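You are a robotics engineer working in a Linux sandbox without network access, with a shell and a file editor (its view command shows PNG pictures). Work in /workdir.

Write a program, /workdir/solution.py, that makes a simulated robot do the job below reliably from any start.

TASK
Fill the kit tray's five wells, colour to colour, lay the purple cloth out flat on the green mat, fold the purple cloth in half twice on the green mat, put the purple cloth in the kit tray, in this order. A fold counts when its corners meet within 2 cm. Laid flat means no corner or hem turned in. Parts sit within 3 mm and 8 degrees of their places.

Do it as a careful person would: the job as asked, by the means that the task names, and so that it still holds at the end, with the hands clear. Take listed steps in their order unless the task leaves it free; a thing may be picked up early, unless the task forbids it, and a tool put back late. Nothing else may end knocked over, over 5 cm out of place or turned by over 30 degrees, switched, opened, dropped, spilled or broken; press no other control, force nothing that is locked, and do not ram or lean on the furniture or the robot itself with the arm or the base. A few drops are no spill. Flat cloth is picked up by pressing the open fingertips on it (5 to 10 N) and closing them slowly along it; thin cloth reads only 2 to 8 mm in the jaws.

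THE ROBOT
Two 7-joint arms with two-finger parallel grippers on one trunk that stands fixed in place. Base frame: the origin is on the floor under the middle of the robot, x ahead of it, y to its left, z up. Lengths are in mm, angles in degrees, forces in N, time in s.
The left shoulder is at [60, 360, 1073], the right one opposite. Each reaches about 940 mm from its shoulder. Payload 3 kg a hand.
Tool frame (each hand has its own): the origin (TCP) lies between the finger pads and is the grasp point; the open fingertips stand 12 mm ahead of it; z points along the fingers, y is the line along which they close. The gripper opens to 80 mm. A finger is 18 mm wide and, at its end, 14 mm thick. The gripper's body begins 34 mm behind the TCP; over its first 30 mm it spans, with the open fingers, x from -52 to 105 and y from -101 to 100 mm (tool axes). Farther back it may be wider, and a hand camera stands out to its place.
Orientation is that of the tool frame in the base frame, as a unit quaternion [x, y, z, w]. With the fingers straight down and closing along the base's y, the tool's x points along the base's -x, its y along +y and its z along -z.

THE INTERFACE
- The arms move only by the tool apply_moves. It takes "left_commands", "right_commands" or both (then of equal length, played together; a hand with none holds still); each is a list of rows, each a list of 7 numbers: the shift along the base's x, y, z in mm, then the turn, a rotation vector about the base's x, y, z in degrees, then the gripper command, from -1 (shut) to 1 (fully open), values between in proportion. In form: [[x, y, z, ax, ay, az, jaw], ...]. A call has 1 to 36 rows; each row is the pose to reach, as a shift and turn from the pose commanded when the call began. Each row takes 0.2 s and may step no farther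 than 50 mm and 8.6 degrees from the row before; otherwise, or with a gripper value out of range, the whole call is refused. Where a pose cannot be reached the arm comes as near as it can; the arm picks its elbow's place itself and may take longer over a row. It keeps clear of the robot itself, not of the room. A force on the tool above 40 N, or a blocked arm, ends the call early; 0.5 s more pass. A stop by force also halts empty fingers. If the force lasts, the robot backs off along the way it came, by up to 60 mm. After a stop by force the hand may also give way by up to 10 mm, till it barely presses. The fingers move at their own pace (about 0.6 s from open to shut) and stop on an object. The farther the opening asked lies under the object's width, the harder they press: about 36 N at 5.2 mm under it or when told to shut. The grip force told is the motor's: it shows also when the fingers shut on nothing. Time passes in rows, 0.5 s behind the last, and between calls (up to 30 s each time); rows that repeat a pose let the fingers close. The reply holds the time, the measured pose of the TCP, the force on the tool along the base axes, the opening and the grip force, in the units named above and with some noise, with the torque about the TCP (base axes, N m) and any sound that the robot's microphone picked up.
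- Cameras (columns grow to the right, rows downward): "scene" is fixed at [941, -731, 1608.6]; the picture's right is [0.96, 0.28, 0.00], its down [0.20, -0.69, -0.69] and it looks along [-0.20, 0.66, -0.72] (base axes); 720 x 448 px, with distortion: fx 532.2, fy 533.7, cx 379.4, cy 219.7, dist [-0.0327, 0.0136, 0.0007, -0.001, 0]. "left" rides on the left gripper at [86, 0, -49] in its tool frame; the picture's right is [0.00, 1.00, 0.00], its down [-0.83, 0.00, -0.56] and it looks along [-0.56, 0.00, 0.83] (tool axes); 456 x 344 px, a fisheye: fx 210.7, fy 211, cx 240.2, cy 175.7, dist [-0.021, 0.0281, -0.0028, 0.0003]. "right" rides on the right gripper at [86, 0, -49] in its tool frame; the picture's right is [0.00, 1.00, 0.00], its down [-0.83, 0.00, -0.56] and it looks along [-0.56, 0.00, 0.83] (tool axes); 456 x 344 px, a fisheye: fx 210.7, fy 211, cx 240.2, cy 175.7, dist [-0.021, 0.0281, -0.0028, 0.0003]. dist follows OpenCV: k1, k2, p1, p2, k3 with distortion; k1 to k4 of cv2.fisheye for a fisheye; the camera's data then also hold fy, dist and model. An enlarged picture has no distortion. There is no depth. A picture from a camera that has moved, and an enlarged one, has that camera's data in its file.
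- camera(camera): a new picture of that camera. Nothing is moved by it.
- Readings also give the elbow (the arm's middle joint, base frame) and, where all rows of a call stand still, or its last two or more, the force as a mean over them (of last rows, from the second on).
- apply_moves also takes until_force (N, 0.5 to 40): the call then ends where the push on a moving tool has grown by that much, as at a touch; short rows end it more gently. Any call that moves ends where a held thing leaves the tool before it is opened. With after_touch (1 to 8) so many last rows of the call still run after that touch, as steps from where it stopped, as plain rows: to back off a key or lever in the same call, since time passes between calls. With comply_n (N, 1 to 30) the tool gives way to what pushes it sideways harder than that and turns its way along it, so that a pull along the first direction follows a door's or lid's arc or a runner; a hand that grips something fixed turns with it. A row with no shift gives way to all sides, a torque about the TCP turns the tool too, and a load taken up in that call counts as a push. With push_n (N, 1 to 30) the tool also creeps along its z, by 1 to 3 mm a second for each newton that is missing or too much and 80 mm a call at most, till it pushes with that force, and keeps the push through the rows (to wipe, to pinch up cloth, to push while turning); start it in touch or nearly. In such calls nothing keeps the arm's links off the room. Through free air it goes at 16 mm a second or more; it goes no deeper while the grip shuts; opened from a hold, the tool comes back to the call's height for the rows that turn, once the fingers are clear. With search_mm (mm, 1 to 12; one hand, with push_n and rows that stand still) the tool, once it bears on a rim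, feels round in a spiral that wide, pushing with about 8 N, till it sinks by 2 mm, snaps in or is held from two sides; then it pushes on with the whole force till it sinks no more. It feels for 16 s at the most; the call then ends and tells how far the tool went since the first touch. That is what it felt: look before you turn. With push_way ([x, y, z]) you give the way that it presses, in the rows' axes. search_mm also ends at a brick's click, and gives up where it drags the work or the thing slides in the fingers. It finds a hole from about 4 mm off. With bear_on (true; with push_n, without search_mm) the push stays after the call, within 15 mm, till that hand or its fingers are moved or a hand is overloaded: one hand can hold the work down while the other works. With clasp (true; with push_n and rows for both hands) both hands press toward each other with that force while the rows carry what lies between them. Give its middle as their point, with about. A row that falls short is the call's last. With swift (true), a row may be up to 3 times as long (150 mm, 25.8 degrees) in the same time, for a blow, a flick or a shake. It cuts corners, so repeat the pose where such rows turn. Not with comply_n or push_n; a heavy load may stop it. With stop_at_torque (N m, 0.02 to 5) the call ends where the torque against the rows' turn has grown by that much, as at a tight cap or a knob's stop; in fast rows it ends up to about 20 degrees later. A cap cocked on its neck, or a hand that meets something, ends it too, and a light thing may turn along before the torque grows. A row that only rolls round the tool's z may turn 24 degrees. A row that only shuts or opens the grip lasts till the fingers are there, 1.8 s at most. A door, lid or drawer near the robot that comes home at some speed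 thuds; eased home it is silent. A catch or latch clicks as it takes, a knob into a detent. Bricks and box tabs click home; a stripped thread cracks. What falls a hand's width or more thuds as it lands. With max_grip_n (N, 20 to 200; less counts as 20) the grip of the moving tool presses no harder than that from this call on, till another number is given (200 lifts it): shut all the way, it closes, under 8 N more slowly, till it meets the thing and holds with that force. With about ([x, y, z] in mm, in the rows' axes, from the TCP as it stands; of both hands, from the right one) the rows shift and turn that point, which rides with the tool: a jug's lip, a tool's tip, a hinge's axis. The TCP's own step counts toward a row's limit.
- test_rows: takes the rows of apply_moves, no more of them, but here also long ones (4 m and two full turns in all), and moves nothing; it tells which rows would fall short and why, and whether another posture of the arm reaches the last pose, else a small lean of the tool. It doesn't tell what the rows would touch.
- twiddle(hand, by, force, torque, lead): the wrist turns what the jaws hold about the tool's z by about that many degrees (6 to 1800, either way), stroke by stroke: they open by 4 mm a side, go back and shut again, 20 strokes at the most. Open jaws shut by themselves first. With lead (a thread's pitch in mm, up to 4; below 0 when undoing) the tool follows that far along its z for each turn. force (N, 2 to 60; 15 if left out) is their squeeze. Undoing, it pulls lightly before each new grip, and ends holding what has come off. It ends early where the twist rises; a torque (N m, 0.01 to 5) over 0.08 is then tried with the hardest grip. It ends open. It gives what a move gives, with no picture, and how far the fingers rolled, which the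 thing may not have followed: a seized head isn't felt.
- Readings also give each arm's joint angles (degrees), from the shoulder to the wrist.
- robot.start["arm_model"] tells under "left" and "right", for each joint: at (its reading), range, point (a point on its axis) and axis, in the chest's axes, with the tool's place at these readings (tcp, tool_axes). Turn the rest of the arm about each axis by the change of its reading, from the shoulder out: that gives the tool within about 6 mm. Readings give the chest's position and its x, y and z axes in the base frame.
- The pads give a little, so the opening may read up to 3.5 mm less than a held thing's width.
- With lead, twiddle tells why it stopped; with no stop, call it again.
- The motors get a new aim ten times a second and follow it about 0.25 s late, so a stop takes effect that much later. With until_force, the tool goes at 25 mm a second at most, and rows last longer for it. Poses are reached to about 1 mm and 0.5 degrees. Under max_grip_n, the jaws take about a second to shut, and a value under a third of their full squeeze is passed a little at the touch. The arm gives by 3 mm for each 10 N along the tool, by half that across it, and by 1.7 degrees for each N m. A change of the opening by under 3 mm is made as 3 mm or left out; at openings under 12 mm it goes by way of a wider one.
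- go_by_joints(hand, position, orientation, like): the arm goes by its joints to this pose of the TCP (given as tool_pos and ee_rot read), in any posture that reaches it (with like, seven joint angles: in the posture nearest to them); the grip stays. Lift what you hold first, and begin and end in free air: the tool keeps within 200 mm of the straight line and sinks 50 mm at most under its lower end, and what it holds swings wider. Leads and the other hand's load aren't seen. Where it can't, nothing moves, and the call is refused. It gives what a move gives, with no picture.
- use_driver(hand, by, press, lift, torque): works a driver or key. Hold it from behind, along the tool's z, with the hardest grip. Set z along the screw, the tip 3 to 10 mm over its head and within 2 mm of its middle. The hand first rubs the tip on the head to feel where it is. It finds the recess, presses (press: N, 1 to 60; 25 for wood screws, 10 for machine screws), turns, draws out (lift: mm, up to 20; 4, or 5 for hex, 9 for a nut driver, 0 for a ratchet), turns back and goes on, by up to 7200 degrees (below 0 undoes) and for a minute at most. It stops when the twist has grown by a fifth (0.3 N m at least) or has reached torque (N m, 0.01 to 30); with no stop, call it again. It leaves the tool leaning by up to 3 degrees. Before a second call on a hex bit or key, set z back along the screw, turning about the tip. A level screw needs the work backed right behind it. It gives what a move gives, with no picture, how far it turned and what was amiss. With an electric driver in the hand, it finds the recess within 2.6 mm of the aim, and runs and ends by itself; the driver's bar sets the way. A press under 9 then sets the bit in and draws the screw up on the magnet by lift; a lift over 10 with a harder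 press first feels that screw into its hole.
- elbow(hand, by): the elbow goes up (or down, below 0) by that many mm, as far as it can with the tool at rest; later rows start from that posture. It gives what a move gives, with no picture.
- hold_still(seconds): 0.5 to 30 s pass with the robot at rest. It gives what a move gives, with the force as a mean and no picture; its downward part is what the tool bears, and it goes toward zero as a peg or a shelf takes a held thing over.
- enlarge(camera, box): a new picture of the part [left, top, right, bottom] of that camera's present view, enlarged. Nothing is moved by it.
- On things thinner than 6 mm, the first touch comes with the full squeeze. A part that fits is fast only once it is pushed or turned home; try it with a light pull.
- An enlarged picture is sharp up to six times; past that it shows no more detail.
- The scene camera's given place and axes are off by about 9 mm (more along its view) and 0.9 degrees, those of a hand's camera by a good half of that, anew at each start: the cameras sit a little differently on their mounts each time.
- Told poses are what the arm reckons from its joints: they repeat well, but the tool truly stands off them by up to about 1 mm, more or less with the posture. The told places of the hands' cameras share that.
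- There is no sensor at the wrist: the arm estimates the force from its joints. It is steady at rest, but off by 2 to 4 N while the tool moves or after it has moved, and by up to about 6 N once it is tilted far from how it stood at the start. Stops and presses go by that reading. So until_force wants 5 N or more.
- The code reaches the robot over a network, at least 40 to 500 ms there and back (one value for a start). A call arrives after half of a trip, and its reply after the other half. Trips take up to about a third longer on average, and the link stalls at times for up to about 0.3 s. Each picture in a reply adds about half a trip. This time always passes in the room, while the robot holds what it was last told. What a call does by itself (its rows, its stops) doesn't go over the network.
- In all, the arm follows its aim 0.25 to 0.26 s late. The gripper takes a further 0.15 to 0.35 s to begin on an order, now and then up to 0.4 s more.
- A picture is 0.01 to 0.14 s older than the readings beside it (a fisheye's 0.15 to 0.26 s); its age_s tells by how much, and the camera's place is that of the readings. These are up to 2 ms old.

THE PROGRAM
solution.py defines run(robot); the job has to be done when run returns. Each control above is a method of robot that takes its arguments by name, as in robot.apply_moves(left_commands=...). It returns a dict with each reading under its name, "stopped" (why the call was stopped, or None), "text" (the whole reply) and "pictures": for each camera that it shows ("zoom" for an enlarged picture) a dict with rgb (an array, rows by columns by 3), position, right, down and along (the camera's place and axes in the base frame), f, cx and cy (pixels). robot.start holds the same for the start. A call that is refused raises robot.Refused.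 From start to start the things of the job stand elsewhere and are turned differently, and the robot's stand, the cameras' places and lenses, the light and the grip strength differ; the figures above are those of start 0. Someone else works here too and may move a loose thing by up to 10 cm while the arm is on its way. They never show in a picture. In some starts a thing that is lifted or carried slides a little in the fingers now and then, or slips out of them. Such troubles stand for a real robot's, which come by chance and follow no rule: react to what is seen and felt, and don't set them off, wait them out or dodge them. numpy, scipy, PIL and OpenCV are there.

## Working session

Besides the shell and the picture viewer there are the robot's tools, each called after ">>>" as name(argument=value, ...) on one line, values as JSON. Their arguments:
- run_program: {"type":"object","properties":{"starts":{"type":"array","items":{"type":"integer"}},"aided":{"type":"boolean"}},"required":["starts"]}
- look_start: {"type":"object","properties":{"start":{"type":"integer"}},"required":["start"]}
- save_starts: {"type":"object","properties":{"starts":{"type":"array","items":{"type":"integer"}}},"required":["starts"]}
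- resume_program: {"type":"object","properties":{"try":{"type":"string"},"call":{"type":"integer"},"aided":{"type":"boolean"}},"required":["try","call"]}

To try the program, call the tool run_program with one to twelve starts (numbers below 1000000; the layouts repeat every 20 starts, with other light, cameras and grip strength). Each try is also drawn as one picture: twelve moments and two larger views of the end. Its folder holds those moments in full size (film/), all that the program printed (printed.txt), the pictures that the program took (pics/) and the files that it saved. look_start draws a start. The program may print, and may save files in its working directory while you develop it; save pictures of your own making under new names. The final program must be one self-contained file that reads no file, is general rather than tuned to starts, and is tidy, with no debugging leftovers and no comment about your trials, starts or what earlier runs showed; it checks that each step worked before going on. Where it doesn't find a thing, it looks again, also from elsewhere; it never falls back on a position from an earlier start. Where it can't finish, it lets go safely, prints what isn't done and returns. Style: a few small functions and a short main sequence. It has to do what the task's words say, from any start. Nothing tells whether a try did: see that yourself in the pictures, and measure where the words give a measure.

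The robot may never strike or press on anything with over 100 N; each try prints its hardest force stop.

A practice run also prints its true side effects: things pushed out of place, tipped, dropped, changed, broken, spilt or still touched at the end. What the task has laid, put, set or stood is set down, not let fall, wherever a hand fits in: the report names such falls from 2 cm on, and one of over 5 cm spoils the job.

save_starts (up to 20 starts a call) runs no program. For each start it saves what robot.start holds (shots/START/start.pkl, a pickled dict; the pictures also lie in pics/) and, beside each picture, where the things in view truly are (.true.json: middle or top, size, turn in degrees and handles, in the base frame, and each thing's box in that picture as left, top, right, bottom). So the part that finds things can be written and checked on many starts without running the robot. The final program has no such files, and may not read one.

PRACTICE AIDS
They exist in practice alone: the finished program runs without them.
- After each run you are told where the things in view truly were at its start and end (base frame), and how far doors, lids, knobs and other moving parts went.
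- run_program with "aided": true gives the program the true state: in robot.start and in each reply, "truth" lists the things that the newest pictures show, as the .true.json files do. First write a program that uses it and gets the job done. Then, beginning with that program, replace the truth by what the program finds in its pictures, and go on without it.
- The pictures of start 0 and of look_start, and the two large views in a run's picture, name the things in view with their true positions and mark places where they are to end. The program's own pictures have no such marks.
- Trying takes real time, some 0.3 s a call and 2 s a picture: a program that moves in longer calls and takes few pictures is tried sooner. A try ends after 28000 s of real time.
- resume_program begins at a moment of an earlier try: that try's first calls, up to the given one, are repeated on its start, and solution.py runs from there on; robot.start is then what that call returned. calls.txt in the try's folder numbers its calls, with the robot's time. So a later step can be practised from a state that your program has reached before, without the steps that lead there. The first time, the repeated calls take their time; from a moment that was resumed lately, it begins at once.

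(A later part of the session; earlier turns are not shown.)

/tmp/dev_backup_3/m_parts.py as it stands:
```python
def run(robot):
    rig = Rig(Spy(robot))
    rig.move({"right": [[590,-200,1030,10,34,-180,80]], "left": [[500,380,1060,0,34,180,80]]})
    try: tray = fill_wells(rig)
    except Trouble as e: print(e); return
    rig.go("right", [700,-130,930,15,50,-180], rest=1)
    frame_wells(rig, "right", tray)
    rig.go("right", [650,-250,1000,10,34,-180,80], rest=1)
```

```bash
cd /workdir && cat dev/c_cloth.py
```

```text
# ---------------------------------------------------------------- seeing the cloth

CLOTH, MAT = np.array([290.0, 290.0]), np.array([680.0, 700.0])
CREASE = 6.0  # what a fold's round takes off the half length


def outline(rig, view, colour):
    """The rim of the largest patch of a colour on the table, a point every 2 mm, and where the picture cuts it."""
    patches = blobs(cv2.morphologyEx(view.mask(colour), cv2.MORPH_CLOSE, np.ones((5, 5))), 1500)
    if not patches:
        return np.zeros((0, 2)), np.zeros(0, bool)
    px = rim_of(patches[0])
    rim = gaussian_filter1d(view.on_plane(px, rig.table + 2)[:, :2], 1.0, axis=0, mode="wrap")
    along = np.cumsum(dist(rim, np.roll(rim, 1, 0)))
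    keep = np.searchsorted(along, np.arange(0, min(along[-1], 8000), 2.0))
    return rim[keep], np.any((px[keep] < 1) | (px[keep] > view.size - 2), axis=1)


def spot_cloth(rig):
    """Roughly where the scene camera sees the cloth; the middle of the robot's reach where it does not."""
    rig.park(*HANDS)
    view = rig.overview()
    patches = blobs(view.mask("purple"), 100)
    return view.on_plane(np.argwhere(patches[0]).mean(0)[::-1], rig.table)[0, :2] if patches else np.array([700.0, 0])


def see_cloth(rig, centre, radius):
    """The cloth's whole outline; it is looked for round centre first."""
    places = [(centre, radius), (centre, 280)] + [(np.array([720.0, y]), 280) for y in (-350, 200, -80)]
    for _ in range(8):
        centre, radius = places.pop(0)
        view = rig.look_over(rig.free_hand(centre), centre, radius)
        rim, cut = outline(rig, view, "purple")
        osave(rig, view, "see", centre, radius, lines=[rim] if len(rim) else [])  #D
        if len(rim) and not cut.any():
            return rim
        if len(rim):
            places.insert(0, ((rim.min(0) + rim.max(0)) / 2, min(radius + 60, 300)))
        if not places:
            break
    raise Trouble("the purple cloth was not found")


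def see_sheet(rig, bench, expected):
    """The cloth as a rectangle, and its rim as far as it lies on the table."""
    rim = see_cloth(rig, expected.middle, dist(expected.size, 0) / 2 + 35)
    rim = rim[bench.local(rim)[:, 0] > 12]
    if len(rim) < 50:
        raise Trouble("the purple cloth is not on the table")
    sheet = rectangle(rim, expected)
    log("sheet", sheet.middle, sheet.yaw, sheet.size, sheet.corners().astype(int).tolist())  #D
    return sheet, rim


def shortfall(bench, rim, points):
    """How far the rim stays from those of the points that lie on the table."""
    return dist(points[:, None], rim).min(1) * (bench.local(points)[:, 0] > 15)


def sharp_corners(rim, leg=22):
    """The rim's corners as (flaw, tip, inward bearing); two straight hems at a right angle have the least flaw."""
    turning = np.sign(cv2.contourArea(np.float32(rim), oriented=True))
    steps = np.arange(len(rim))[:, None], np.arange(1, leg + 1)
    back, ahead = (rim[(steps[0] + way * steps[1]) % len(rim)] - rim[:, None] for way in (-1, 1))
    back, ahead = (hem[..., 0] + 1j * hem[..., 1] for hem in (back, ahead))
    angle = turning * np.angle(back[:, -1] * ahead[:, -1].conj(), deg=True) % 360
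    bend = sum(abs((hem * np.exp(-1j * np.angle(hem[:, -1:]))).imag).max(1) for hem in (back, ahead))
    flaw = bend + abs(angle - 90) / 8
    inward = np.angle(ahead[:, -1], deg=True) + turning * angle / 2
    found = np.flatnonzero((flaw == minimum_filter1d(flaw, leg, mode="wrap")) & (angle < 165))
    return [(flaw[i], rim[i], inward[i]) for i in sorted(found, key=flaw.__getitem__)]


# ---------------------------------------------------------------- holding the cloth by a hem

SKEW = {"left": -35.0, "right": 10.0}  # the hands point inward, so that they fit side by side
HANDS_APART, OVERHANG = 118.0, 24.0
LEVEL_ARM = {"left": [50, 45, -45, 140, 130, 50, -50], "right": [12, 51, 36, 112, -117, 51, 44]}


def hem_pose(hand, tip, heading, dip, opening):
    """One finger over the other, pointing along heading and down by dip, with the lower one's end at tip."""
    turn = attitude(heading, 90 - dip, -90) * Rotation.from_euler("y", -SKEW[hand], degrees=True)
    heading, upright, roll = turn.as_euler("ZYZ", degrees=True)
    return np.r_[tip - turn.apply([0, opening / 2, 12]), heading, 180 - upright, roll, opening]


def trace(rig, spots, heading, way, **options):
    """Moves each hand's lower fingertip through (ahead of its spot, over the table, dip, opening)."""
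    return rig.move({hand: [hem_pose(hand, at_height(spot + ahead * toward(heading), rig.table + height), heading, *rest)
                            for ahead, height, *rest in way] for hand, spot in spots.items()}, **options)


def go_before_edge(rig, bench, spots, opening):
    for hand in HANDS:
        if hand not in spots:
            rig.park(hand)
    for hand, spot in spots.items():
        aside = spot + Frame(0, bench.yaw).place(-60, 80 if hand == "left" else -150)
        rig.swing(hand, hem_pose(hand, at_height(aside, rig.table + 190), bench.yaw, 45, 0), LEVEL_ARM[hand])
    trace(rig, spots, bench.yaw, [(-60, 90, 40, opening)])


def find_bench(rig):
    """Axes from the table's edge, which is felt for, along the mat's right side."""
    rig.park("right")
    for centre in ([680.0, 160], [680.0, -20], [640.0, 340]):
        rim, cut = outline(rig, rig.look_over("left", np.array(centre), 260), "green")
        if np.sum(~cut) > 200:
            mat = fit_frame(rim[~cut], Frame(rim.min(0) + MAT / 2, 0.0, MAT))
            corner = mat.corners()[0]
            log("mat", mat, corner)  #D
            if dist(rim[~cut], corner).min() < 15:
                break
    else:
        raise Trouble("the green mat was not found")
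    bench = Frame(corner, mat.yaw)
    spots = {"right": bench.place(0, 100)}
    go_before_edge(rig, bench, spots, 0)
    trace(rig, spots, bench.yaw, [(-60, 30, 30, 0)])
    free = not trace(rig, spots, bench.yaw, [(-55, -18, 30, 0)], step=5, until_force=7)
    felt = free and trace(rig, spots, bench.yaw, [(5, -18, 30, 0)], step=3, until_force=6)
    edge = bench.local(rig.at("right") + rig.turn("right").apply([[0, -14, 12], [0, 14, 12]]))[:, 0].max()
    log("edge", edge, bench.place(edge, 0), free, felt)  #D
    trace(rig, spots, bench.yaw, [(-60, -18 if free else 30, 30, 0), (-60, 170, 45, 0)])
    if not felt:
        raise Trouble("the table's edge was not found")
    log_bench(Frame(bench.place(edge, 0), mat.yaw))  #D
    return Frame(bench.place(edge, 0), mat.yaw)


def holding(rig, hands):
    return all(rig.width(hand) > 1.1 for hand in hands)


def scoop(rig, bench, sides):
    """Grips the hem that hangs over the table's edge, from below. Gives each hand's spot, or None where one missed."""
    spots = {hand: bench.place(-4 - 9 * abs(np.sin(np.radians(SKEW[hand]))), y) for hand, y in sides.items()}
    go_before_edge(rig, bench, spots, 60)
    if not trace(rig, spots, bench.yaw, [(-55, -28, 30, 60), (0, -32, 30, 60)], step=20):
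        trace(rig, spots, bench.yaw, [(0, 0, 30, 60)], step=10, rest=1)
        trace(rig, spots, bench.yaw, [(0, 0, 30, 0)], step=5, rest=3, max_grip_n=200)
        for h in spots: hsnap(rig, h, "shut")  #D
        if holding(rig, spots):
            return spots
        trace(rig, spots, bench.yaw, [(0, 0, 30, 30)], step=5, rest=2)
    trace(rig, spots, bench.yaw, [(-60, -10, 30, 30), (-60, 170, 45, 30)], step=20)
    rig.park(*HANDS)
    return None


def set_down(rig, spots, heading, height, dip):
    """Lays the held hem back from the hanging cloth onto the spots, lets go and draws the fingers off it."""
    trace(rig, spots, heading, [(75, height + 78, 80, 0), (30, height + 36, 72, 0), (7, height + 12, dip + 2, 0),
                                (0, height, dip, 0)], step=15, rest=2)
    trace(rig, spots, heading, [(0, height, dip, 18)], step=4, rest=2)
    back = 42 * toward(dip)
    trace(rig, spots, heading, [(-back[0], height + back[1], dip, 18), (-50, height + 90, dip, 18)], step=12)
    trace(rig, spots, heading, [(-70, 180, dip, 18)])
    rig.park(*HANDS)


# ---------------------------------------------------------------- working the cloth from above

def pressing(force):
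    return dict(push_n=force, push_way=[0, 0, -1])


def shove(rig, sheet, goal):
    """Presses on the cloth near its leading side and slides it, flat as it is, to goal. Gives its likely place."""
    turn, most = goal.yaw - sheet.yaw, abs(sheet.size / 2 - 70)
    lead = np.clip(70 * unit(sheet.local(goal.middle) + 1e-6), -most, most) * (abs(turn) < 50)
    start, end = sheet.place(*lead), goal.place(*lead)
    hand = rig.free_hand(sheet.middle)
    roll = min(165, 165 + turn) if hand == "left" else max(-165, turn - 165)
    pose = np.r_[start, rig.table + 14, rig.radial(hand, start), 0, roll, 80]
    down = rig.touch_down(hand, pose)
    if down:
        rig.go(hand, np.r_[end, rig.at(hand)[2], pose[3:5], roll - turn], step=10, **pressing(8))
    rig.go(hand, rig.at(hand) + 20 * UP, rig.at(hand) + 90 * UP, step=25)
    return goal._replace(size=sheet.size) if down else sheet


def bring(rig, bench, sheet, goal, within):
    """Slides the cloth until its corners are seen that near to those of goal."""
    for _ in range(4):
        if dist(sheet.corners(), goal._replace(size=sheet.size).corners()).max() < within:
            return sheet
        sheet = see_sheet(rig, bench, shove(rig, sheet, goal))[0]
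    raise Trouble("the purple cloth would not slide into place")


def plan_pinch(rig, bench, corners, points, inside, opening):
    """The hand, tip, inward bearing and pose for the first of those corners that can be pinched."""
    for flaw, tip, inward in corners:
        spot = at_height(tip + inside * toward(inward), rig.table + 13)
        for hand, side in (("left", -90), ("right", 90)):
            pose = np.r_[rig.upright(hand, spot, inward + side), opening]
            if (min(bench.local([tip, spot[:2]])[:, 0]) > 14 and rig.spare_reach(hand, pose) > 8
                    and abs(pose[5] - 0.3 * CAMERA_AHEAD[hand]) < 145 and clearance(pose, points) > 8):
                log("corner", flaw, tip, inward, hand, pose)  #D
                return hand, tip, inward, pose
    raise Trouble("no corner of the purple cloth is in reach")


def pinch_corner(rig, bench, rim, points):
    """Pinches the cloth up just inside a corner; tells which hand has it."""
    tried = []
    for inside, opening in ((31, 30), (35, 38), (31, 30), (35, 38), (40, 46), (35, 38), (45, 60)):
        if tried:
            rim = see_cloth(rig, rim.mean(0), 230)
        corners = sorted(sharp_corners(rim), key=lambda c: c[0] + 3 * sum(dist(at, c[1]) < 60 for at in tried))
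        hand, tip, inward, pose = plan_pinch(rig, bench, corners, points, inside, opening)
        tried.append(tip)
        rig.park(HANDS[hand == "left"])
        rig.go(hand, raised(pose, 130), rest=1)
        view = rig.zoom(hand, around(at_height(tip, rig.table), 70))
        close = outline(rig, view, "purple")[0]
        osave(rig, view, "corner", tip, 80, marks=[tip], lines=[close] if len(close) else [])  #D
        if not len(close) or dist(close, tip).min() > 15:
            continue
        for _, seen, way in sharp_corners(close):
            if dist(seen, tip) < 15 and abs(wrap(way - inward)) < 20:
                pose[:2], pose[5] = seen + inside * toward(way), pose[5] - wrap(way - inward)
                log("refined", seen, way)  #D
                break
        if rig.touch_down(hand, pose):
            pose = rig.pose(hand)
            widths = np.r_[np.linspace(opening, 0, opening // 4 + 1), 0, 0, 0]
            rig.play({hand: [np.r_[pose[:6], w] for w in widths]}, max_grip_n=200, **pressing(7))
        rig.go(hand, rig.at(hand) + np.r_[25 * toward(inward), 100], step=30)
        if rig.opening[hand] == 0 and holding(rig, [hand]):
            return hand
    raise Trouble("the purple cloth could not be pinched up")


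# Ways to drag the hanging cloth over the table's edge: bench x, bench y, height, bearing of the pull.
DRAGS = {"left": [(-80, 210, 430, 0), (-90, 210, 200, 0), (-60, 210, 21, 0), (40, 210, 21, 0), (280, 210, 21, 0)],
         "right": [(-80, -110, 440, 0), (-100, 90, 210, 0), (-90, 190, 90, 0), (-60, 280, 26, 0), (40, 280, 26, 0),
                   (90, 275, 28, -15), (160, 205, 26, -40), (220, 130, 24, -48)]}


def spread_by_corner(rig, bench, hand):
    """Lifts the cloth by the held corner and draws it low over the table's edge, which opens it out."""
    x, y = bench.local(rig.at(hand))
    yaw = bench.yaw + (90 if hand == "right" else -90)
    way = [rig.upright(hand, at_height(bench.place(x, y), rig.table + z), yaw + pull, 46)
           for x, y, z, pull in [(min(x, 150), y, 440, 0)] + DRAGS[hand]]
    low = next(k for k, pose in enumerate(way) if pose[2] < rig.table + 50)
    if not rig.go(hand, at_height(bench.place(x + 15, y), rig.table + 260), way[0], step=30) and holding(rig, [hand]):
        if not rig.go(hand, *way[1:low + 1], step=30, rest=3):
            rig.go(hand, *way[low + 1:], step=13)
    log("spread", rig.width(hand))  #D
    rig.jaws([hand], 20)
    rig.go(hand, rig.at(hand) + 30 * UP, step=15)
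    rig.park(hand)


# ---------------------------------------------------------------- the cloth's steps

def take_hem(rig, bench, sheet):
    """Slides the cloth's near hem out over the table's edge and grips it with a hand at each corner."""
    for _ in range(3):
        side = 130 + sheet.size[1] / 4
        sheet = bring(rig, bench, sheet, Frame(bench.place(sheet.size[0] / 2 + 45, side), bench.yaw), 35)
        goal = Frame(bench.place(sheet.size[0] / 2 - OVERHANG, side), bench.yaw)
        sheet = see_sheet(rig, bench, shove(rig, sheet, goal))[0]._replace(size=sheet.size)
        right, left = bench.local(sheet.corners()[[0, 3]])[:, 1]
        inset = min(19.0, (sheet.size[1] - HANDS_APART) / 2)
        spots = scoop(rig, bench, {"left": left - inset, "right": right + inset})
        if spots:
            return sheet, spots
        sheet = see_sheet(rig, bench, sheet)[0]._replace(size=sheet.size)
    raise Trouble("the purple cloth's hem could not be gripped")


def lift_hem(rig, bench, spots, ahead, height):
    way = [(-2, 30, 50, 0), (ahead / 4, 70, 72, 0), (ahead / 2, 130, 84, 0), (ahead, height, 86, 0)]
    trace(rig, spots, bench.yaw, way, step=25, rest=2)


def spread_by_hem(rig, bench, sheet):
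    """Lets the cloth hang from its near hem and draws it low over the table's edge, which smooths it."""
    sheet, spots = take_hem(rig, bench, sheet)
    lift_hem(rig, bench, spots, -35, 300)
    snap(rig, "hang", [500, 230], 150, 300)  #D
    trace(rig, spots, bench.yaw, [(-55, 200, 86, 0), (-55, 14, 86, 0)], step=25, rest=2)
    trace(rig, spots, bench.yaw, [(185, 14, 86, 0)], step=13)
    trace(rig, spots, bench.yaw, [(185, 14, 86, 24)], step=4, rest=2)
    trace(rig, spots, bench.yaw, [(185, 50, 86, 24), (150, 180, 80, 24)], step=15)
    rig.park(*HANDS)


def lies_flat(bench, sheet, rim):
    """Whether the cloth fills its whole square: every hem straight and every corner out."""
    border, corners = sheet.border(), sheet.corners()
    curls = shortfall(bench, rim, corners)
    for flaw, tip, _ in sharp_corners(rim):
        curls[(dist(corners, tip) < 12) & (flaw < 6.5)] = 0
    hems = shortfall(bench, rim, border[dist(border[:, None], corners).min(1) > 40])
    log("flat?", hems.max(), shortfall(bench, rim, corners), curls); truth()  #D
    return hems.max() < 9 and curls.max() < 7 and np.all(sheet.size > CLOTH - 7)


def best_hem(bench, sheet, rim, turns):
    """The sheet's frame, turned by those quarter turns after which its near hem is the longest and straightest."""
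    def flaw(frame):
        gaps = shortfall(bench, rim, np.linspace(*frame.corners()[[0, 3]], 15))
        return gaps.mean() - frame.size[1] / 3 + abs(frame.yaw - bench.yaw) / 30

    return min((Frame(sheet.middle, sheet.yaw + 90 * k, np.roll(sheet.size, k)) for k in turns), key=flaw)


def lay_flat(rig, bench, points):
    """Ends with the cloth seen lying open and square on the mat."""
    goal, passes = Frame(bench.place(190, 200), bench.yaw, CLOTH), 0
    expected = goal._replace(middle=spot_cloth(rig))
    for _ in range(20):
        sheet, rim = see_sheet(rig, bench, expected)
        heaped = cv2.contourArea(np.float32(rim)) < 0.55 * CLOTH.prod()
        hangs, expected = bench.local(rim)[:, 0].min() < 16, goal._replace(middle=bench.place(120, 200))
        log("fill", cv2.contourArea(np.float32(rim)) / CLOTH.prod(), hangs)  #D
        if heaped and hangs:
            patch = Frame(rim.mean(0), bench.yaw, np.array([140.0, 140.0]))
            expected = goal._replace(middle=shove(rig, patch, patch._replace(middle=patch.place(110, 0))).middle)
        elif heaped:
            spread_by_corner(rig, bench, pinch_corner(rig, bench, rim, points))
        elif hangs or dist(sheet.middle, goal.middle) > 45:
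            expected = shove(rig, sheet, goal)._replace(size=CLOTH)
        elif not lies_flat(bench, sheet, rim):
            passes += 1
            spread_by_hem(rig, bench, best_hem(bench, sheet, rim, (0, 1, -1, 2) if passes % 3 else (2,)))
        elif bench.local(sheet.corners())[:, 0].min() < 22:
            expected = shove(rig, sheet, goal)
        else:
            return sheet
    raise Trouble("the purple cloth does not lie flat")


def laid_corner(rig, hand, guess, outward):
    """The corner of the cloth's laid half near guess, as the holding hand's camera sees it."""
    view = rig.zoom(hand, around(at_height(guess, rig.table), 60))
    rim, cut = outline(rig, view, "purple")
    osave(rig, view, "laid", guess, 80, marks=[guess], lines=[rim] if len(rim) else [])  #D
    rim = rim[~cut & (dist(rim, guess) < 55)]
    if not len(rim):
        return None
    reach = rim @ toward(outward)
    return rim[reach > reach.max() - 2].mean(0)


def fold(rig, bench, sheet, spring):
    """Lifts the near hem, lays the far half down and the held half back on it, short by what it will spring out."""
    sheet, spots = take_hem(rig, bench, sheet)
    lift_hem(rig, bench, spots, -35, 300)
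    trace(rig, spots, bench.yaw, [(-35, 220, 86, 0), (75, 195, 85, 0), (200, 195, 80, 0), (200, 145, 80, 0)], step=20, rest=2)
    held = dict(zip(("right", "left"), sheet.corners()[[0, 3]]))
    shifts = {}
    for hand, spot in spots.items():
        guess = held[hand] + 90 * toward(bench.yaw)
        corner = laid_corner(rig, hand, guess, bench.yaw + (135 if hand == "left" else -135))
        shifts[hand] = Frame(held[hand], bench.yaw).local(guess if corner is None else corner)
        log("laid", hand, corner, held[hand], spot, shifts[hand])  #D
    across = np.mean([shift[1] for shift in shifts.values()])
    spots = {hand: Frame(spot, bench.yaw).place(shifts[hand][0] + spring, across + 0.3 * spring) for hand, spot in spots.items()}
    log("kept", holding(rig, spots))  #D
    set_down(rig, spots, bench.yaw, 23, 62)
    size = np.array([sheet.size[0] / 2 - CREASE, sheet.size[1]])
    folded, rim = see_sheet(rig, bench, Frame(np.mean(list(spots.values()), 0) + 50 * toward(bench.yaw), bench.yaw, size))
    excess, gaps = np.ptp(folded.local(rim), axis=0) - size, shortfall(bench, rim, folded.corners())
    log("folded", folded.size - size, excess, gaps, shortfall(bench, rim, folded.border()).max()); truth()  #D
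    if np.any(abs(excess - 10) > [14, 20]) or gaps.max() > 20:
        raise Trouble("the corners of the purple cloth's fold do not meet")
    return folded


def stow(rig, bench, tray, packet):
    """Carries the folded cloth by the side where its hems meet and lays it in the tray's compartment."""
    packet, spots = take_hem(rig, bench, packet)
    lift_hem(rig, bench, spots, 10, 220)
    goal = Frame(tray.place(-31, 0), wrap(4 * tray.yaw) / 4, packet.size)
    spots = {hand: goal.place(*packet.local(spot) + [10, 0]) for hand, spot in spots.items()}
    trace(rig, spots, goal.yaw, [(75, 220, 86, 0), (105, 165, 82, 0)], step=25, rest=2)
    trace(rig, spots, goal.yaw, [(102, 130, 80, 0)], step=12)
    set_down(rig, spots, goal.yaw, 27, 64)
    rim = see_sheet(rig, bench, goal)[1]
    log("stowed", tray.local(rim).min(0), tray.local(rim).max(0)); truth()  #D
    if np.any(abs(tray.local(rim) - [-31, 0]) > [105, 112]) or np.any(np.ptp(goal.local(rim), axis=0) > goal.size + 40):
        raise Trouble("the purple cloth does not lie folded in the tray")


def pack_cloth(rig, tray):
    """Lays the cloth flat, folds it twice and stows it; where a step goes wrong, it starts afresh."""
    bench = find_bench(rig)
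    points = obstacles(rig, tray, {part.colour: home(rig, tray, part) for part in PARTS}, None)
    for retries in (2, 1, 0):
        try:
            strip = fold(rig, bench, lay_flat(rig, bench, points), 0)
            packet = fold(rig, bench, Frame(strip.middle, strip.yaw - 90, strip.size[::-1]), 10)
            return stow(rig, bench, tray, packet)
        except Trouble as e:
            log("TROUBLE", e)  #D
            if not retries:
                raise
```

```bash
cd /workdir && cat dev/z_dev.py dev/m.py dev/m_parts.py dev/m_r.py dev/mk.sh dev/p.sh dev/cl.sh dev/c.sh dev/mkres.py; sed -n 286,294p dev/b_parts.py
```

```text
# ---- dev only
import time, pickle
np.set_printoptions(precision=2, suppress=True, linewidth=220)
_L = open("log.txt", "w", buffering=1); _N = [0]; _T = {}
def log(*a):
    print(*[round(float(v), 2) if isinstance(v, (float, np.floating)) else v for v in a], file=_L)
def save(name, rgb):
    _N[0] += 1; cv2.imwrite(f"d{_N[0]:03d}_{name}.jpg", np.ascontiguousarray(rgb[..., ::-1])); log("saved", f"d{_N[0]:03d}_{name}")
def sketch(view, part, stance, blob):
    im = np.array(view.pic["rgb"]).copy()
    for p in rim_of(blob).astype(int): im[p[1], p[0]] = (255, 0, 255)
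    for pr in part.pieces + ([part.top] if part.top else []):
        cv2.polylines(im, [cv2.convexHull(np.int32(view.pixels(skin(pr, stance)) * 16))], True, (255, 255, 255), 1, cv2.LINE_AA, 4)
    save(part.colour, im)
class Spy:
    def __init__(s, robot): s.r = robot; s.start = robot.start; s.Refused = robot.Refused; s.n = 0
    def __getattr__(s, name):
        def call(**kw):
            t = time.time(); r = getattr(s.r, name)(**kw); s.n += 1
            for th in r.get("truth", []) or []: _T[th["name"] + ("_top" if "top" in th else "")] = th
            if "t" in r:
                hs = [h for h in HANDS if h + "_commands" in kw] or HANDS
                extra = [k for k in r if k not in s.start and "stops so far" not in k and "joints allow" not in k and "mean force" not in k and k != "truth"]
                log(f"#{s.n} t={r['t']} ({time.time()-t:.0f}s) {name}", {k: v for k, v in kw.items() if k not in ("left_commands", "right_commands", "push_way", "like", "orientation", "position")} or "",
                    *[f"{h[0]}:{r[h+'_tool_pos']} F{r[h+'_force']} w{r[h+'_width']} g{r[h+'_finger_force']} q{[int(v) for v in r[h+'_joint angles']]} e{[int(v) for v in r[h+'_elbow']]}" for h in hs], (r["stopped"] or "")[:90], {k[:22]: str(r[k])[:90] for k in extra} or "")
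            elif name == "test_rows":
                if "every row" not in r["text"]: log(f"#{s.n}", r["text"][:200])
            return r
        return call
def truth():
    t = _T.get("purple cloth")
    if t: log("TRUTH", np.array(t["own_corners"]).astype(int).tolist(), t["top_z"], t["lies_open"], "gaps", [int(dist(t["own_corners"][a], t["own_corners"][b])) for a, b in ((0, 1), (2, 3), (0, 3), (1, 2), (0, 2), (1, 3))])
    return t
def resume(robot, rolls=(180, -180)):
    spy = Spy(robot)
    st = dict(robot.start)
    if "t" not in st: st.update(spy.hold_still(seconds=0.5))
    d = RES[min(RES, key=lambda t: abs(t - st["t"]))]; spy.n += d["call"]
    pics = {h: spy.camera(camera=h)["pictures"][h] for h in HANDS}
    st.update(pictures=pics, arm_model={"left": {"point": [[60, 360, 0]]}, "right": {"point": [[60, -360, 0]]}})
    st.setdefault("chest position", [0.2, 0.1, 1072.9])
    spy.start = st
    rig = Rig(spy)
    for h, roll in zip(HANDS, rolls):
        rig.angles[h] = rig.read_angles(h, np.array([0., 20, roll]))
        if rig.opening[h] < 7: rig.opening[h] = 0
    tray = bench = None
    if "mount" in d:
        for h in HANDS: rig.mount[h], rig.gain[h] = np.array(d["mount"][h]), np.array(d["gain"][h])
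        rig.table = d["table"]; tray = Tray(np.array(d["tray"][0]), d["tray"][1])
        log_mount(rig, tray)
    if "bench" in d:
        bench = Frame(np.array(d["bench"][:2]), d["bench"][2]); log_bench(bench)
    log("resumed", {h: rig.pose(h) for h in HANDS})
    return rig, tray, bench
def log_mount(rig, tray):
    log("MOUNT", {h: rig.mount[h].round(2).tolist() for h in HANDS}, {h: rig.gain[h].round(3).tolist() for h in HANDS}, float(rig.table), tray)
def log_bench(bench):
    log("BENCH", [round(float(v), 2) for v in (*bench.middle, bench.yaw)])
_SC = {}
def snap(rig, name, centre=None, r=220, up=60):
    "scene-camera enlargement around a place"
    if "pic" not in _SC: _SC["pic"] = rig.robot.camera(camera="scene")["pictures"]["scene"]
    v = View(_SC["pic"], np.zeros(6), 1)
    if centre is None: centre = np.mean(_T["purple cloth"]["own_corners"], 0)
    pts = np.array([[centre[0] + a * r, centre[1] + b * r, 740 + c] for a in (-1, 1) for b in (-1, 1) for c in (0, up)])
    px = v.pixels(pts); lo = np.clip(px.min(0), 0, v.size - 30); hi = np.clip(px.max(0), lo + 30, v.size)
    rep = rig.robot.enlarge(camera="scene", box=[int(x) for x in (*lo, *hi)])
    save(name, np.array(rep["pictures"]["zoom"]["rgb"])); return truth()
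def hsnap(rig, hand, name, centre=None, r=60):
    v = rig.look(hand) if centre is None else rig.zoom(hand, around(centre, r))
    save(name, np.array(v.pic["rgb"])); return v
def corners():
    return np.array(_T["purple cloth"]["own_corners"], float)
def osave(rig, view, name, centre, r=220, marks=(), lines=()):
    "top-down picture, x up and y to the left, 50 mm ticks"
    g = 2 * r / 600
    xs, ys = centre[0] + r - np.arange(600) * g, centre[1] + r - np.arange(600) * g
    pts = at_height(np.stack(np.meshgrid(xs, ys, indexing="ij"), -1), rig.table + 1)
    px = view.pixels(pts).astype(np.float32)
    im = cv2.remap(np.array(view.pic["rgb"]), px[..., 0], px[..., 1], cv2.INTER_LINEAR)
    to = lambda p: (int((centre[1] + r - p[1]) / g), int((centre[0] + r - p[0]) / g))
    for x in range(400, 1300, 50):
        for y in range(-700, 800, 50):
            cv2.circle(im, to((x, y)), 1, (255, 255, 255), -1)
            if x % 100 == 0 and y % 100 == 0: cv2.putText(im, f"{x},{y}", to((x, y)), 0, 0.33, (255, 255, 255), 1)
    if "purple cloth" in _T:
        for i, c in enumerate(_T["purple cloth"]["own_corners"]):
            cv2.circle(im, to(c), 4, (255, 255, 0), 1); cv2.putText(im, f"c{i}", to(c), 0, 0.5, (255, 255, 0), 1)
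    for m in marks: cv2.drawMarker(im, to(m), (255, 0, 0), cv2.MARKER_CROSS, 10, 1)
    for l in lines: cv2.polylines(im, [np.int32([to(p) for p in l])], False, (0, 255, 255), 1)
    save(name, im)
def over(rig, hand, name, centre, r=220, height=330, back=60):
    out = rig.radial(hand, centre)
    eye = np.r_[np.array(centre[:2]) - back * toward(out), rig.table + height]
    rig.go(hand, np.r_[rig.eye_pose(hand, eye, out, LOOK_DOWN + 18), 80], rest=1)
    v = rig.zoom(hand, around(at_height(centre, rig.table), r)); truth()
    osave(rig, v, name, centre, r); return v
import os, re
_m = re.search(r"start(\d+)", os.getcwd()); START = int(_m[1]) if _m else -1
log("CWD", os.getcwd())

NAMES = dict(green="gel pot", orange="air bulb", blue="pocket spray", red="lens pen", yellow="key brush")
def part_truth(part):
    t = _T.get(NAMES[part.colour]); return t and {k: v for k, v in t.items() if k not in ("name", "box", "size")}
DROPS = {}
def forced_drop(rig, part, take, rise, over):
    "rehearsal of the recovery: opens the fingers on the way"
    if part.colour in DROPS:
        share, dz, lean = DROPS.pop(part.colour)
        p = raised(take, rise)[:6]; p = p + share * (over - p); p[2] += dz; p[4] += lean
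        rig.go("right", raised(take, rise), p, step=30)
        rig.jaws(["right"], 80); rig.jaws(["right"], 0)
        log("DROPPED", part.colour, p)
def run(robot):
    rig = Rig(Spy(robot))
    rig.move({h: [np.r_[PARKED[h], 80]] for h in HANDS})
    try:
        tray = fill_wells(rig)
        log_mount(rig, tray)
        pack_cloth(rig, tray)
    except Trouble as e:
        print(e)
def run(robot):
    rig = Rig(Spy(robot))
    DROPS.update({7: dict(green=(0.25, 0, 30), red=(0.3, 0, 15)), 8: dict(blue=(0.15, 0, 30), orange=(0.1, 0, 30)), 9: dict(yellow=(0.2, 0, 30), orange=(0.3, -20, 35)),
                  3: dict(blue=(0.3, 0, -20), yellow=(0.1, 0, -25)), 11: dict(red=(0.15, 0, 30), green=(0.1, 0, 40)), 12: dict(blue=(0.0, 0, 30), yellow=(0.4, 0, 20)),
                  5: dict(blue=(0.7, 0, 15), red=(0.7, 0, 15)), 6: dict(orange=(0.6, 0, 25), yellow=(0.7, 0, 15))}.get(START % 20, {}))
    log("DROPS", START, DROPS)
    rig.move({h: [np.r_[PARKED[h], 80]] for h in HANDS})
    try:
        tray = fill_wells(rig)
    except Trouble as e:
        print(e)
def run(robot):
    rig, tray, bench = resume(robot)
    sheet = see_sheet(rig, bench, Frame(np.array([706., 210]), 0, CLOTH))[0]; truth()
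    strip = fold(rig, bench, sheet)
    packet = fold(rig, bench, Frame(strip.middle, strip.yaw - 90, strip.size[::-1]))
    stow(rig, bench, tray, packet)
cd /workdir; cat dev/a_base.py dev/b_parts.py dev/c_cloth.py dev/z_dev.py dev/r_tab.py ${1:-dev/m.py} > solution.py && python3 -c "import ast;ast.parse(open('solution.py').read())"; date
# usage: p.sh run -> condensed parts log, one line a round
cd /workdir; grep -e '^roll' -e '^plan' -e '^lying' -e DROPPED -e '^aside' -e '^righting' -e 'left the tool' -e '^wells' -e '^depth' -e '^ring None' runs/$1/log.txt | sed "s/^plan \([a-zA-Z]*\) \[[^]]*\]/plan \1/; s/^\(plan [a-z]* [-0-9.inf]*\).*/\1/; s/np.float32//g; s/[(),]//g; s/^\(#[0-9]*\).*left the tool.*/\1 SLIP/; s/'yaw'.*'tilt'://; s/'foot_top.*//; s/{'centre'://; s/^\(DROPPED [a-z]*\).*/\1/; s/^righting.*/righting/; s/  */ /g; s/\([0-9][0-9]\)\.[0-9]*/\1/g; s/\([01]\.[0-9]\)[0-9]*/\1/g; s/^wells.*/&/; /^wells/{s/1\.0/1/g; s/0\.0/0/g}" | cut -c1-120 | tr '\n' '|' | sed 's/|wells/\nwells/g' | sed 's/^wells //' | grep -v '^[^|]*|plan [a-z]* [0-9.]*|depth 1[0-9]$' | uniq | cut -c1-260; echo
# usage: cl.sh run [width] -> condensed log of the cloth stage
cd /workdir; sed -n '/^BENCH/,$p' runs/$1/log.txt | grep -v -e '^#' -e MOUNT -e resumed | sed 's/^sheet \(\[[^]]*\]\) \([^ ]*\) \(\[[^]]*\]\).*/sheet \1 \2 \3/; s/ gaps / g/' | tr '\n' '|' | sed 's/saved //g; s/|d\([0-9]*\)_see/\nd\1/g; s/d[0-9]*_corner|//g;  s/d[0-9]*_shut|//g; s/d[0-9]*_laid|//g; s/  */ /g; s/\([0-9][0-9][0-9]\)\.[0-9]*/\1/g; s/\([0-9][0-9]\.[0-9]\)[0-9]/\1/g; s/, /,/g; s/\[ /[/g; s/ \]/]/g; s/\. / /g' | cut -c1-${2:-330}; echo
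# usage: c.sh run from to -> calls
cd /workdir; sed -n "/$2/,/$3/p" runs/$1/log.txt | sed 's/apply_moves//; s/stopped in row.*as much as was asked.*/TOUCH/; s/, /,/g; s/ q\[[^]]*\] e\[[^]]*\]//g; s/ ([0-9]*s)//; s/\([0-9]\{3\}\)\.[0-9]/\1/g' | cut -c1-${4:-220}
"usage: mkres.py run:call ...  -> dev/r_tab.py"
import sys, re, numpy as np
from numpy import array
tab = {}
for a in sys.argv[1:]:
    run, call = a.split(':'); call = int(call)
    t = float([l for l in open(f'runs/{run}/calls.txt') if l.split()[0] == str(call)][0].split()[1])
    L = open(f'runs/{run}/log.txt').read().split('\n')
    m = [l for l in L if l.startswith('MOUNT')]
    d = dict(call=call)
    if m:
        g = re.match(r"MOUNT (\{.*?\}) (\{.*?\}) ([\d.]+) Tray\(middle=(array\(.*?\)), yaw=(?:np.float64\()?([-\d.e]+)", m[-1])
        d.update(mount=eval(g[1]), gain=eval(g[2]), table=float(g[3]), tray=(eval(g[4]).tolist(), float(g[5])))
    b = [l for l in L if l.startswith('BENCH')]
    if b: d['bench'] = eval(b[-1][6:])
    tab[t] = d
open('dev/r_tab.py', 'w').write(f"RES = {tab!r}\n")
print({t: d['call'] for t, d in tab.items()})
    for height, (eye, target) in product((270, 235), VIEWPOINTS):
        heading = rig.radial("right", eye)
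        lean = np.degrees(np.arctan2(np.subtract(target, eye) @ toward(heading), height))
        pose = rig.eye_pose("right", np.r_[eye, rig.table + height], heading, LOOK_DOWN + 0.6 * lean)
        rig.go("right", np.r_[pose, 80], rest=1)
        view = rig.zoom("right", [around(np.r_[target, rig.table] + [0, y, 0], 100) for y in (-130, 0, 130)])
        for part in (part for part in parts if part.colour not in found):
            patches = blobs(part_mask(view, part))[:5]
            seen[part.colour].append((view, patches))
```

```bash
cd /workdir && ls runs | grep 058; for s in 3 6 5; do echo == $s; sh dev/p.sh 058_start$s; done; ls runs/058_start3
```

```text
058_start11
058_start12
058_start3
058_start5
058_start6
058_start7
058_start8
058_start9
== 3
[1 1 0.2 0.3 0]|plan blue 12|DROPPED blue
[1 1 0.2 0.3 0]|lying blue [678 -65 757] [ 1. 0.0 -0. ] [727 -61 759] 90 |plan blue 6.87|righting
[1 1 0.2 0.2 0]|lying blue [575 145 756] [ 0.7 -0.6 0. ] [613 115 755] 90 |plan blue 65|

== 6
[1 0 0.2 0.2 0]|plan orange 11|DROPPED orange
[1 0 0.2 0.2 0]|plan orange 12|depth 21
[1 1 1 1 0]|plan yellow 47|DROPPED yellow
[1 1 1 1 0]|lying yellow [ 726 -109 753] [-0.8 -0.5 -0. ] [692 -132 756] 89 |plan yellow 11|righting
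[1 1 1 1 0]|lying yellow [573 148 752 ] [ 0.7 -0.6 -0. ] [607 123 752] 89 |plan yellow 63|

== 5
[1 1 0.3 0.3 0]|plan blue 12|DROPPED blue
[1 1 0.2 0.3 0]|lying blue [757 -73 756] [ 0.9 0.1 -0. ] [804 -66 766] 82 |plan red 12|DROPPED red
[1 1 0.2 0.4 0]|lying blue [757 -73 756] [ 0.9 0.1 -0. ] [804 -66 766] 82 |lying red [ 740 -179 749] [-0.9 -0.1 -0. ] [706 -185 752] 90 |plan blue 4.2|righting
[1 1 1 0.9 1]|

calls.txt
d001_tray.jpg
d002_green.jpg
d003_green.jpg
d004_green.jpg
d005_tray.jpg
d006_orange.jpg
d007_orange.jpg
d008_orange.jpg
d009_tray.jpg
d010_blue.jpg
d011_tray.jpg
d012_blue.jpg
d013_blue.jpg
d014_bare.jpg
d015_tray.jpg
d016_blue.jpg
d017_blue.jpg
d018_bare.jpg
film
film.png
log.txt
pics
printed.txt
solution.py
```

```bash
cd /workdir && sh dev/c.sh 058_start3 righting wells 260 | head -30; echo; sh dev/c.sh 058_start6 righting wells 260 | head -30;  echo; sh dev/c.sh 058_start5 righting NOTHING 260 | head -40
```

```text
righting [7172 -63.45 7574  24.29   0.    21.87  42.2 ] [605.   120.   7573  41.37   0.    80.  ] [ 6251  1037  7573  -38.63  -24.   -180.     46.2 ]
#102 t=184   r:[717,-62.7,901] F[-0.8,0.3,0.1] w43.7 g0.1  
#103 t=185   r:[717,-64.0,782] F[-0.2,-0.7,0.5] w43.7 g0.0  
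#104 t=187  {'until_force': 9} r:[717,-63.6,757] F[-0.6,0.5,0.2] w43.7 g0.1  
#105 t=190  {'max_grip_n': 25} r:[716,-63.3,757] F[-0.7,0.3,-0.9] w29.1 g23.1  
#106 t=191   r:[716,-63.3,757] F[-0.5,0.2,-1.0] w29.1 g22.5  
#107 t=195   r:[605,119,782] F[0.0,0.3,0.7] w29.1 g22.8  
#108 t=198  {'until_force': 6} r:[604,120,753] F[-0.1,-0.2,3.9] w29.1 g23.1  
#109 t=199   r:[605,120,752] F[0.1,0.6,2.2] w46.1 g0.4  
#110 t=201   r:[604,120,861] F[0.8,-0.1,-0.7] w46.1 g0.0  
#111 t=203   r:[604,120,861] F[0.7,-0.1,-1.0] w55.1 g0.0  
#112 t=205   r:[582,100,911] F[-0.2,1.0,-0.8] w55.1 g0.1  
#113 t=212   r:[638,-95.7,953] F[-1.9,1.2,-1.0] w72.9 g0.1  
#114 t=215   r:[654,-153,964] F[-0.7,0.7,-0.2] w80.1 g0.1  
tray [-0.73 -1.07] -0.02 [2552 2072] 0.86
wells [np.float32(1.0),np.float32(1.0),np.float32(0.264834),np.float32(0.2224988),np.float32(0.0)]

righting [ 6918 -1317  7563   19.9     0.    -11.74   33.8 ] [ 605.    120.    7573   41.37    0.   -100.  ] [ 6267  1022  7573  -38.63  -24.   -180.     37.8 ]
#173 t=344   r:[691,-131,901] F[0.4,0.7,-1.2] w34.0 g0.0  
#174 t=346   r:[690,-132,781] F[0.0,1.7,-0.5] w34.0 g0.0  
#175 t=348  {'until_force': 9} r:[691,-132,756] F[0.4,0.9,0.2] w34.0 g0.1  
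#176 t=350  {'max_grip_n': 25} r:[691,-132,756] F[0.2,0.4,0.6] w20.8 g26.0  
#177 t=352   r:[691,-132,756] F[-0.4,-0.5,-0.4] w20.8 g26.1  
#178 t=358   r:[605,120,782] F[-0.3,-0.5,-1.6] w20.8 g26.2  
#179 t=360  {'until_force': 6} r:[604,120,752] F[-0.2,-1.0,2.5] w20.8 g26.1  
#180 t=362   r:[605,119,752] F[0.6,0.5,1.5] w37.7 g0.1  
#181 t=365   r:[604,119,860] F[0.5,-0.3,-0.9] w37.8 g0.0  
#182 t=366   r:[604,119,860] F[0.2,0.1,-1.4] w46.8 g0.1  
#183 t=368   r:[581,99.3,912] F[3.0,-1.0,-2.5] w46.8 g0.1  
#184 t=374   r:[653,-151,964] F[-1.1,-0.7,0.1] w79.8 g0.1  
tray [-0.77 -1.12] 0.14 [2542 2089] 0.83
wells [np.float32(1.0),np.float32(1.0),np.float32(1.0),np.float32(1.0),np.float32(0.0)]

righting [7961 -68.44 7569  21.61   4.    14.58  42.2 ] [605.   120.   7569  41.38   0.    80.  ] [ 6251  1037  7569  -38.62  -24.   -180.     46.2 ]
#128 t=207   r:[796,-69.0,901] F[-0.4,-0.4,-0.2] w42.6 g0.0  
#129 t=209   r:[795,-68.3,780] F[-1.7,0.1,0.8] w42.6 g0.1  
#130 t=211  {'until_force': 9} r:[796,-68.2,757] F[-1.3,-0.4,1.2] w42.6 g0.1  
#131 t=213  {'max_grip_n': 25} r:[796,-68.7,756] F[-1.9,-2.0,1.5] w29.0 g24.9  
#132 t=214   r:[796,-68.7,756] F[-1.6,-2.4,2.8] w29.0 g24.8  
#133 t=219   r:[604,120,780] F[1.5,0.2,-1.4] w29.0 g24.4  
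#134 t=221  {'until_force': 6} r:[605,120,752] F[-0.2,-1.1,2.3] w29.0 g24.9 TOUCH
#135 t=223   r:[605,120,752] F[-0.6,-2.3,0.5] w46.2 g0.0  
#136 t=225   r:[605,119,862] F[-0.6,0.0,-0.1] w46.2 g0.1  
#137 t=233   r:[619,108,862] F[-1.6,0.8,1.3] w46.2 g0.0  
#138 t=237   r:[625,103,781] F[-0.4,-2.3,-0.1] w46.2 g0.0  
#139 t=239  {'until_force': 9} r:[625,103,757] F[-0.9,0.9,-1.1] w46.2 g0.0  
#140 t=241  {'max_grip_n': 25} r:[625,103,756] F[-1.0,0.2,0.1] w29.0 g23.7  
#141 t=242   r:[625,103,756] F[-0.9,0.0,0.0] w29.0 g23.8  
#142 t=246   r:[624,104,830] F[-1.0,0.6,-0.6] w29.0 g23.9  
#143 t=248  {'until_force': 6} r:[625,103,812] F[-0.8,-2.4,-2.1] w29.0 g23.5 TOUCH
saved d021_up
TRUTH [[742,-428,742],[810,-380,741],[921,-359,741],[690,-272,741]] 803 0.31 gaps [83,246,164,112,191,161]
#146 t=250   r:[625,103,812] F[-0.7,-2.3,-1.9] w38.0 g0.0  
#147 t=252   r:[601,122,910] F[-0.4,-2.3,-2.7] w38.0 g0.0  
#148 t=255   r:[654,-153,964] F[-1.2,0.1,-1.5] w78.9 g0.0  
tray [-0.48  4.5 ] -0.07 [2547 2095] 0.88
tray [-1748  1852] 30.93 [256. 208.] 0.07
wells [np.float32(1.0),np.float32(1.0),np.float32(0.2905196),np.float32(0.8810022),np.float32(0.0)]
saved d022_tray
#150 t=259   r:[723,-133,945] F[-0.7,-0.3,0.8] w78.9 g0.1  
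#152 t=262   r:[666,-332,935] F[-0.8,-1.6,0.4] w78.9 g0.1  
found blue [6271 1036 7408] [ 0. -0.  1.] [0.91 0.94]
found yellow [ 5851 -1901  7401] [-0. -0.  1.] [0.71 0.81]
plan blue [ 6271  1036  8058   39.26   36.   -180.     46.2 ] 36.4 [ 8735  -81.25  8099   48.93   36.   -180.     39.2 ]
#155 t=266   r:[654,126,889] F[-2.5,-1.8,-1.4] w78.9 g0.0  
refit blue [ 2.25 -0.69 -0.16] [0. 0. 1.] 0.96 
saved d023_blue
#157 t=268   r:[630,103,831] F[-0.9,-0.5,0.3] w45.9 g0.1  
#158 t=270  {'until_force': 9} r:[630,103,805] F[-2.0,-0.2,2.8] w45.9 g0.0  
#159 t=272  {'max_grip_n': 25} r:[630,103,805] F[-0.8,0.6,-1.1] w29.0 g24.5  
#160 t=276   r:[808,-81.9,855] F[-1.2,-1.0,0.0] w29.0 g24.2  
#161 t=277   r:[808,-80.8,851] F[-1.2,-0.3,1.0] w29.0 g24.7  
refit blue [ 0.77 -1.18 -0.37] [0.01 0.   1.  ] 0.98 
```

```bash
cd /workdir && ls runs/058_start5/*tray* && cat dev/dsheet.py && python3 - <<'E'
import cv2,glob
fs=sorted(glob.glob('runs/058_start5/*tray*'))[-5:-1]
ims=[cv2.resize(cv2.imread(f),(600,500)) for f in fs]
import numpy as np
cv2.imwrite('dev/s.png',np.vstack([np.hstack(ims[:2]),np.hstack(ims[2:])]))
print(fs)
E
```

```text
runs/058_start5/d001_tray.jpg
runs/058_start5/d005_tray.jpg
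runs/058_start5/d009_tray.jpg
runs/058_start5/d011_tray.jpg
runs/058_start5/d015_tray.jpg
runs/058_start5/d022_tray.jpg
runs/058_start5/d026_tray.jpg
runs/058_start5/d030_tray.jpg
import sys,glob,cv2,numpy as np,os
run,cols,h=sys.argv[1],int(sys.argv[2]),int(sys.argv[3])
fs=sorted(glob.glob(f'runs/{run}*/d[0-9]*.jpg'))
if len(sys.argv)>4:
    s=sys.argv[4]
    if ':' in s: a,b=map(int,s.split(':')); fs=[f for f in fs if a<=int(os.path.basename(f)[1:4])<=b]
    elif s[0].isdigit(): fs=[f for f in fs if int(os.path.basename(f)[1:4]) in map(int,s.split(','))]
    else: fs=[f for f in fs if any(k in os.path.basename(f) for k in s.split(','))]
ims=[]
for f in fs:
    im=cv2.imread(f); k=h/max(im.shape[:2]); im=cv2.resize(im,None,fx=k,fy=k,interpolation=cv2.INTER_AREA)
    im=(255*(im/255.)**0.8).astype(np.uint8)
    c=np.zeros((h,h,3),np.uint8); c[:min(h,im.shape[0]),:min(h,im.shape[1])]=im[:h,:h]
    cv2.putText(c,f.split('start')[1].split('/')[0]+' '+os.path.basename(f)[:-4],(3,12),0,0.42,(0,255,255),1); ims.append(c)
while len(ims)%cols: ims.append(np.zeros_like(ims[0]))
cv2.imwrite('dev/s.png',np.vstack([np.hstack(ims[i:i+cols]) for i in range(0,len(ims),cols)]))
print(len(fs))
['runs/058_start5/d011_tray.jpg', 'runs/058_start5/d015_tray.jpg', 'runs/058_start5/d022_tray.jpg', 'runs/058_start5/d026_tray.jpg']
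```

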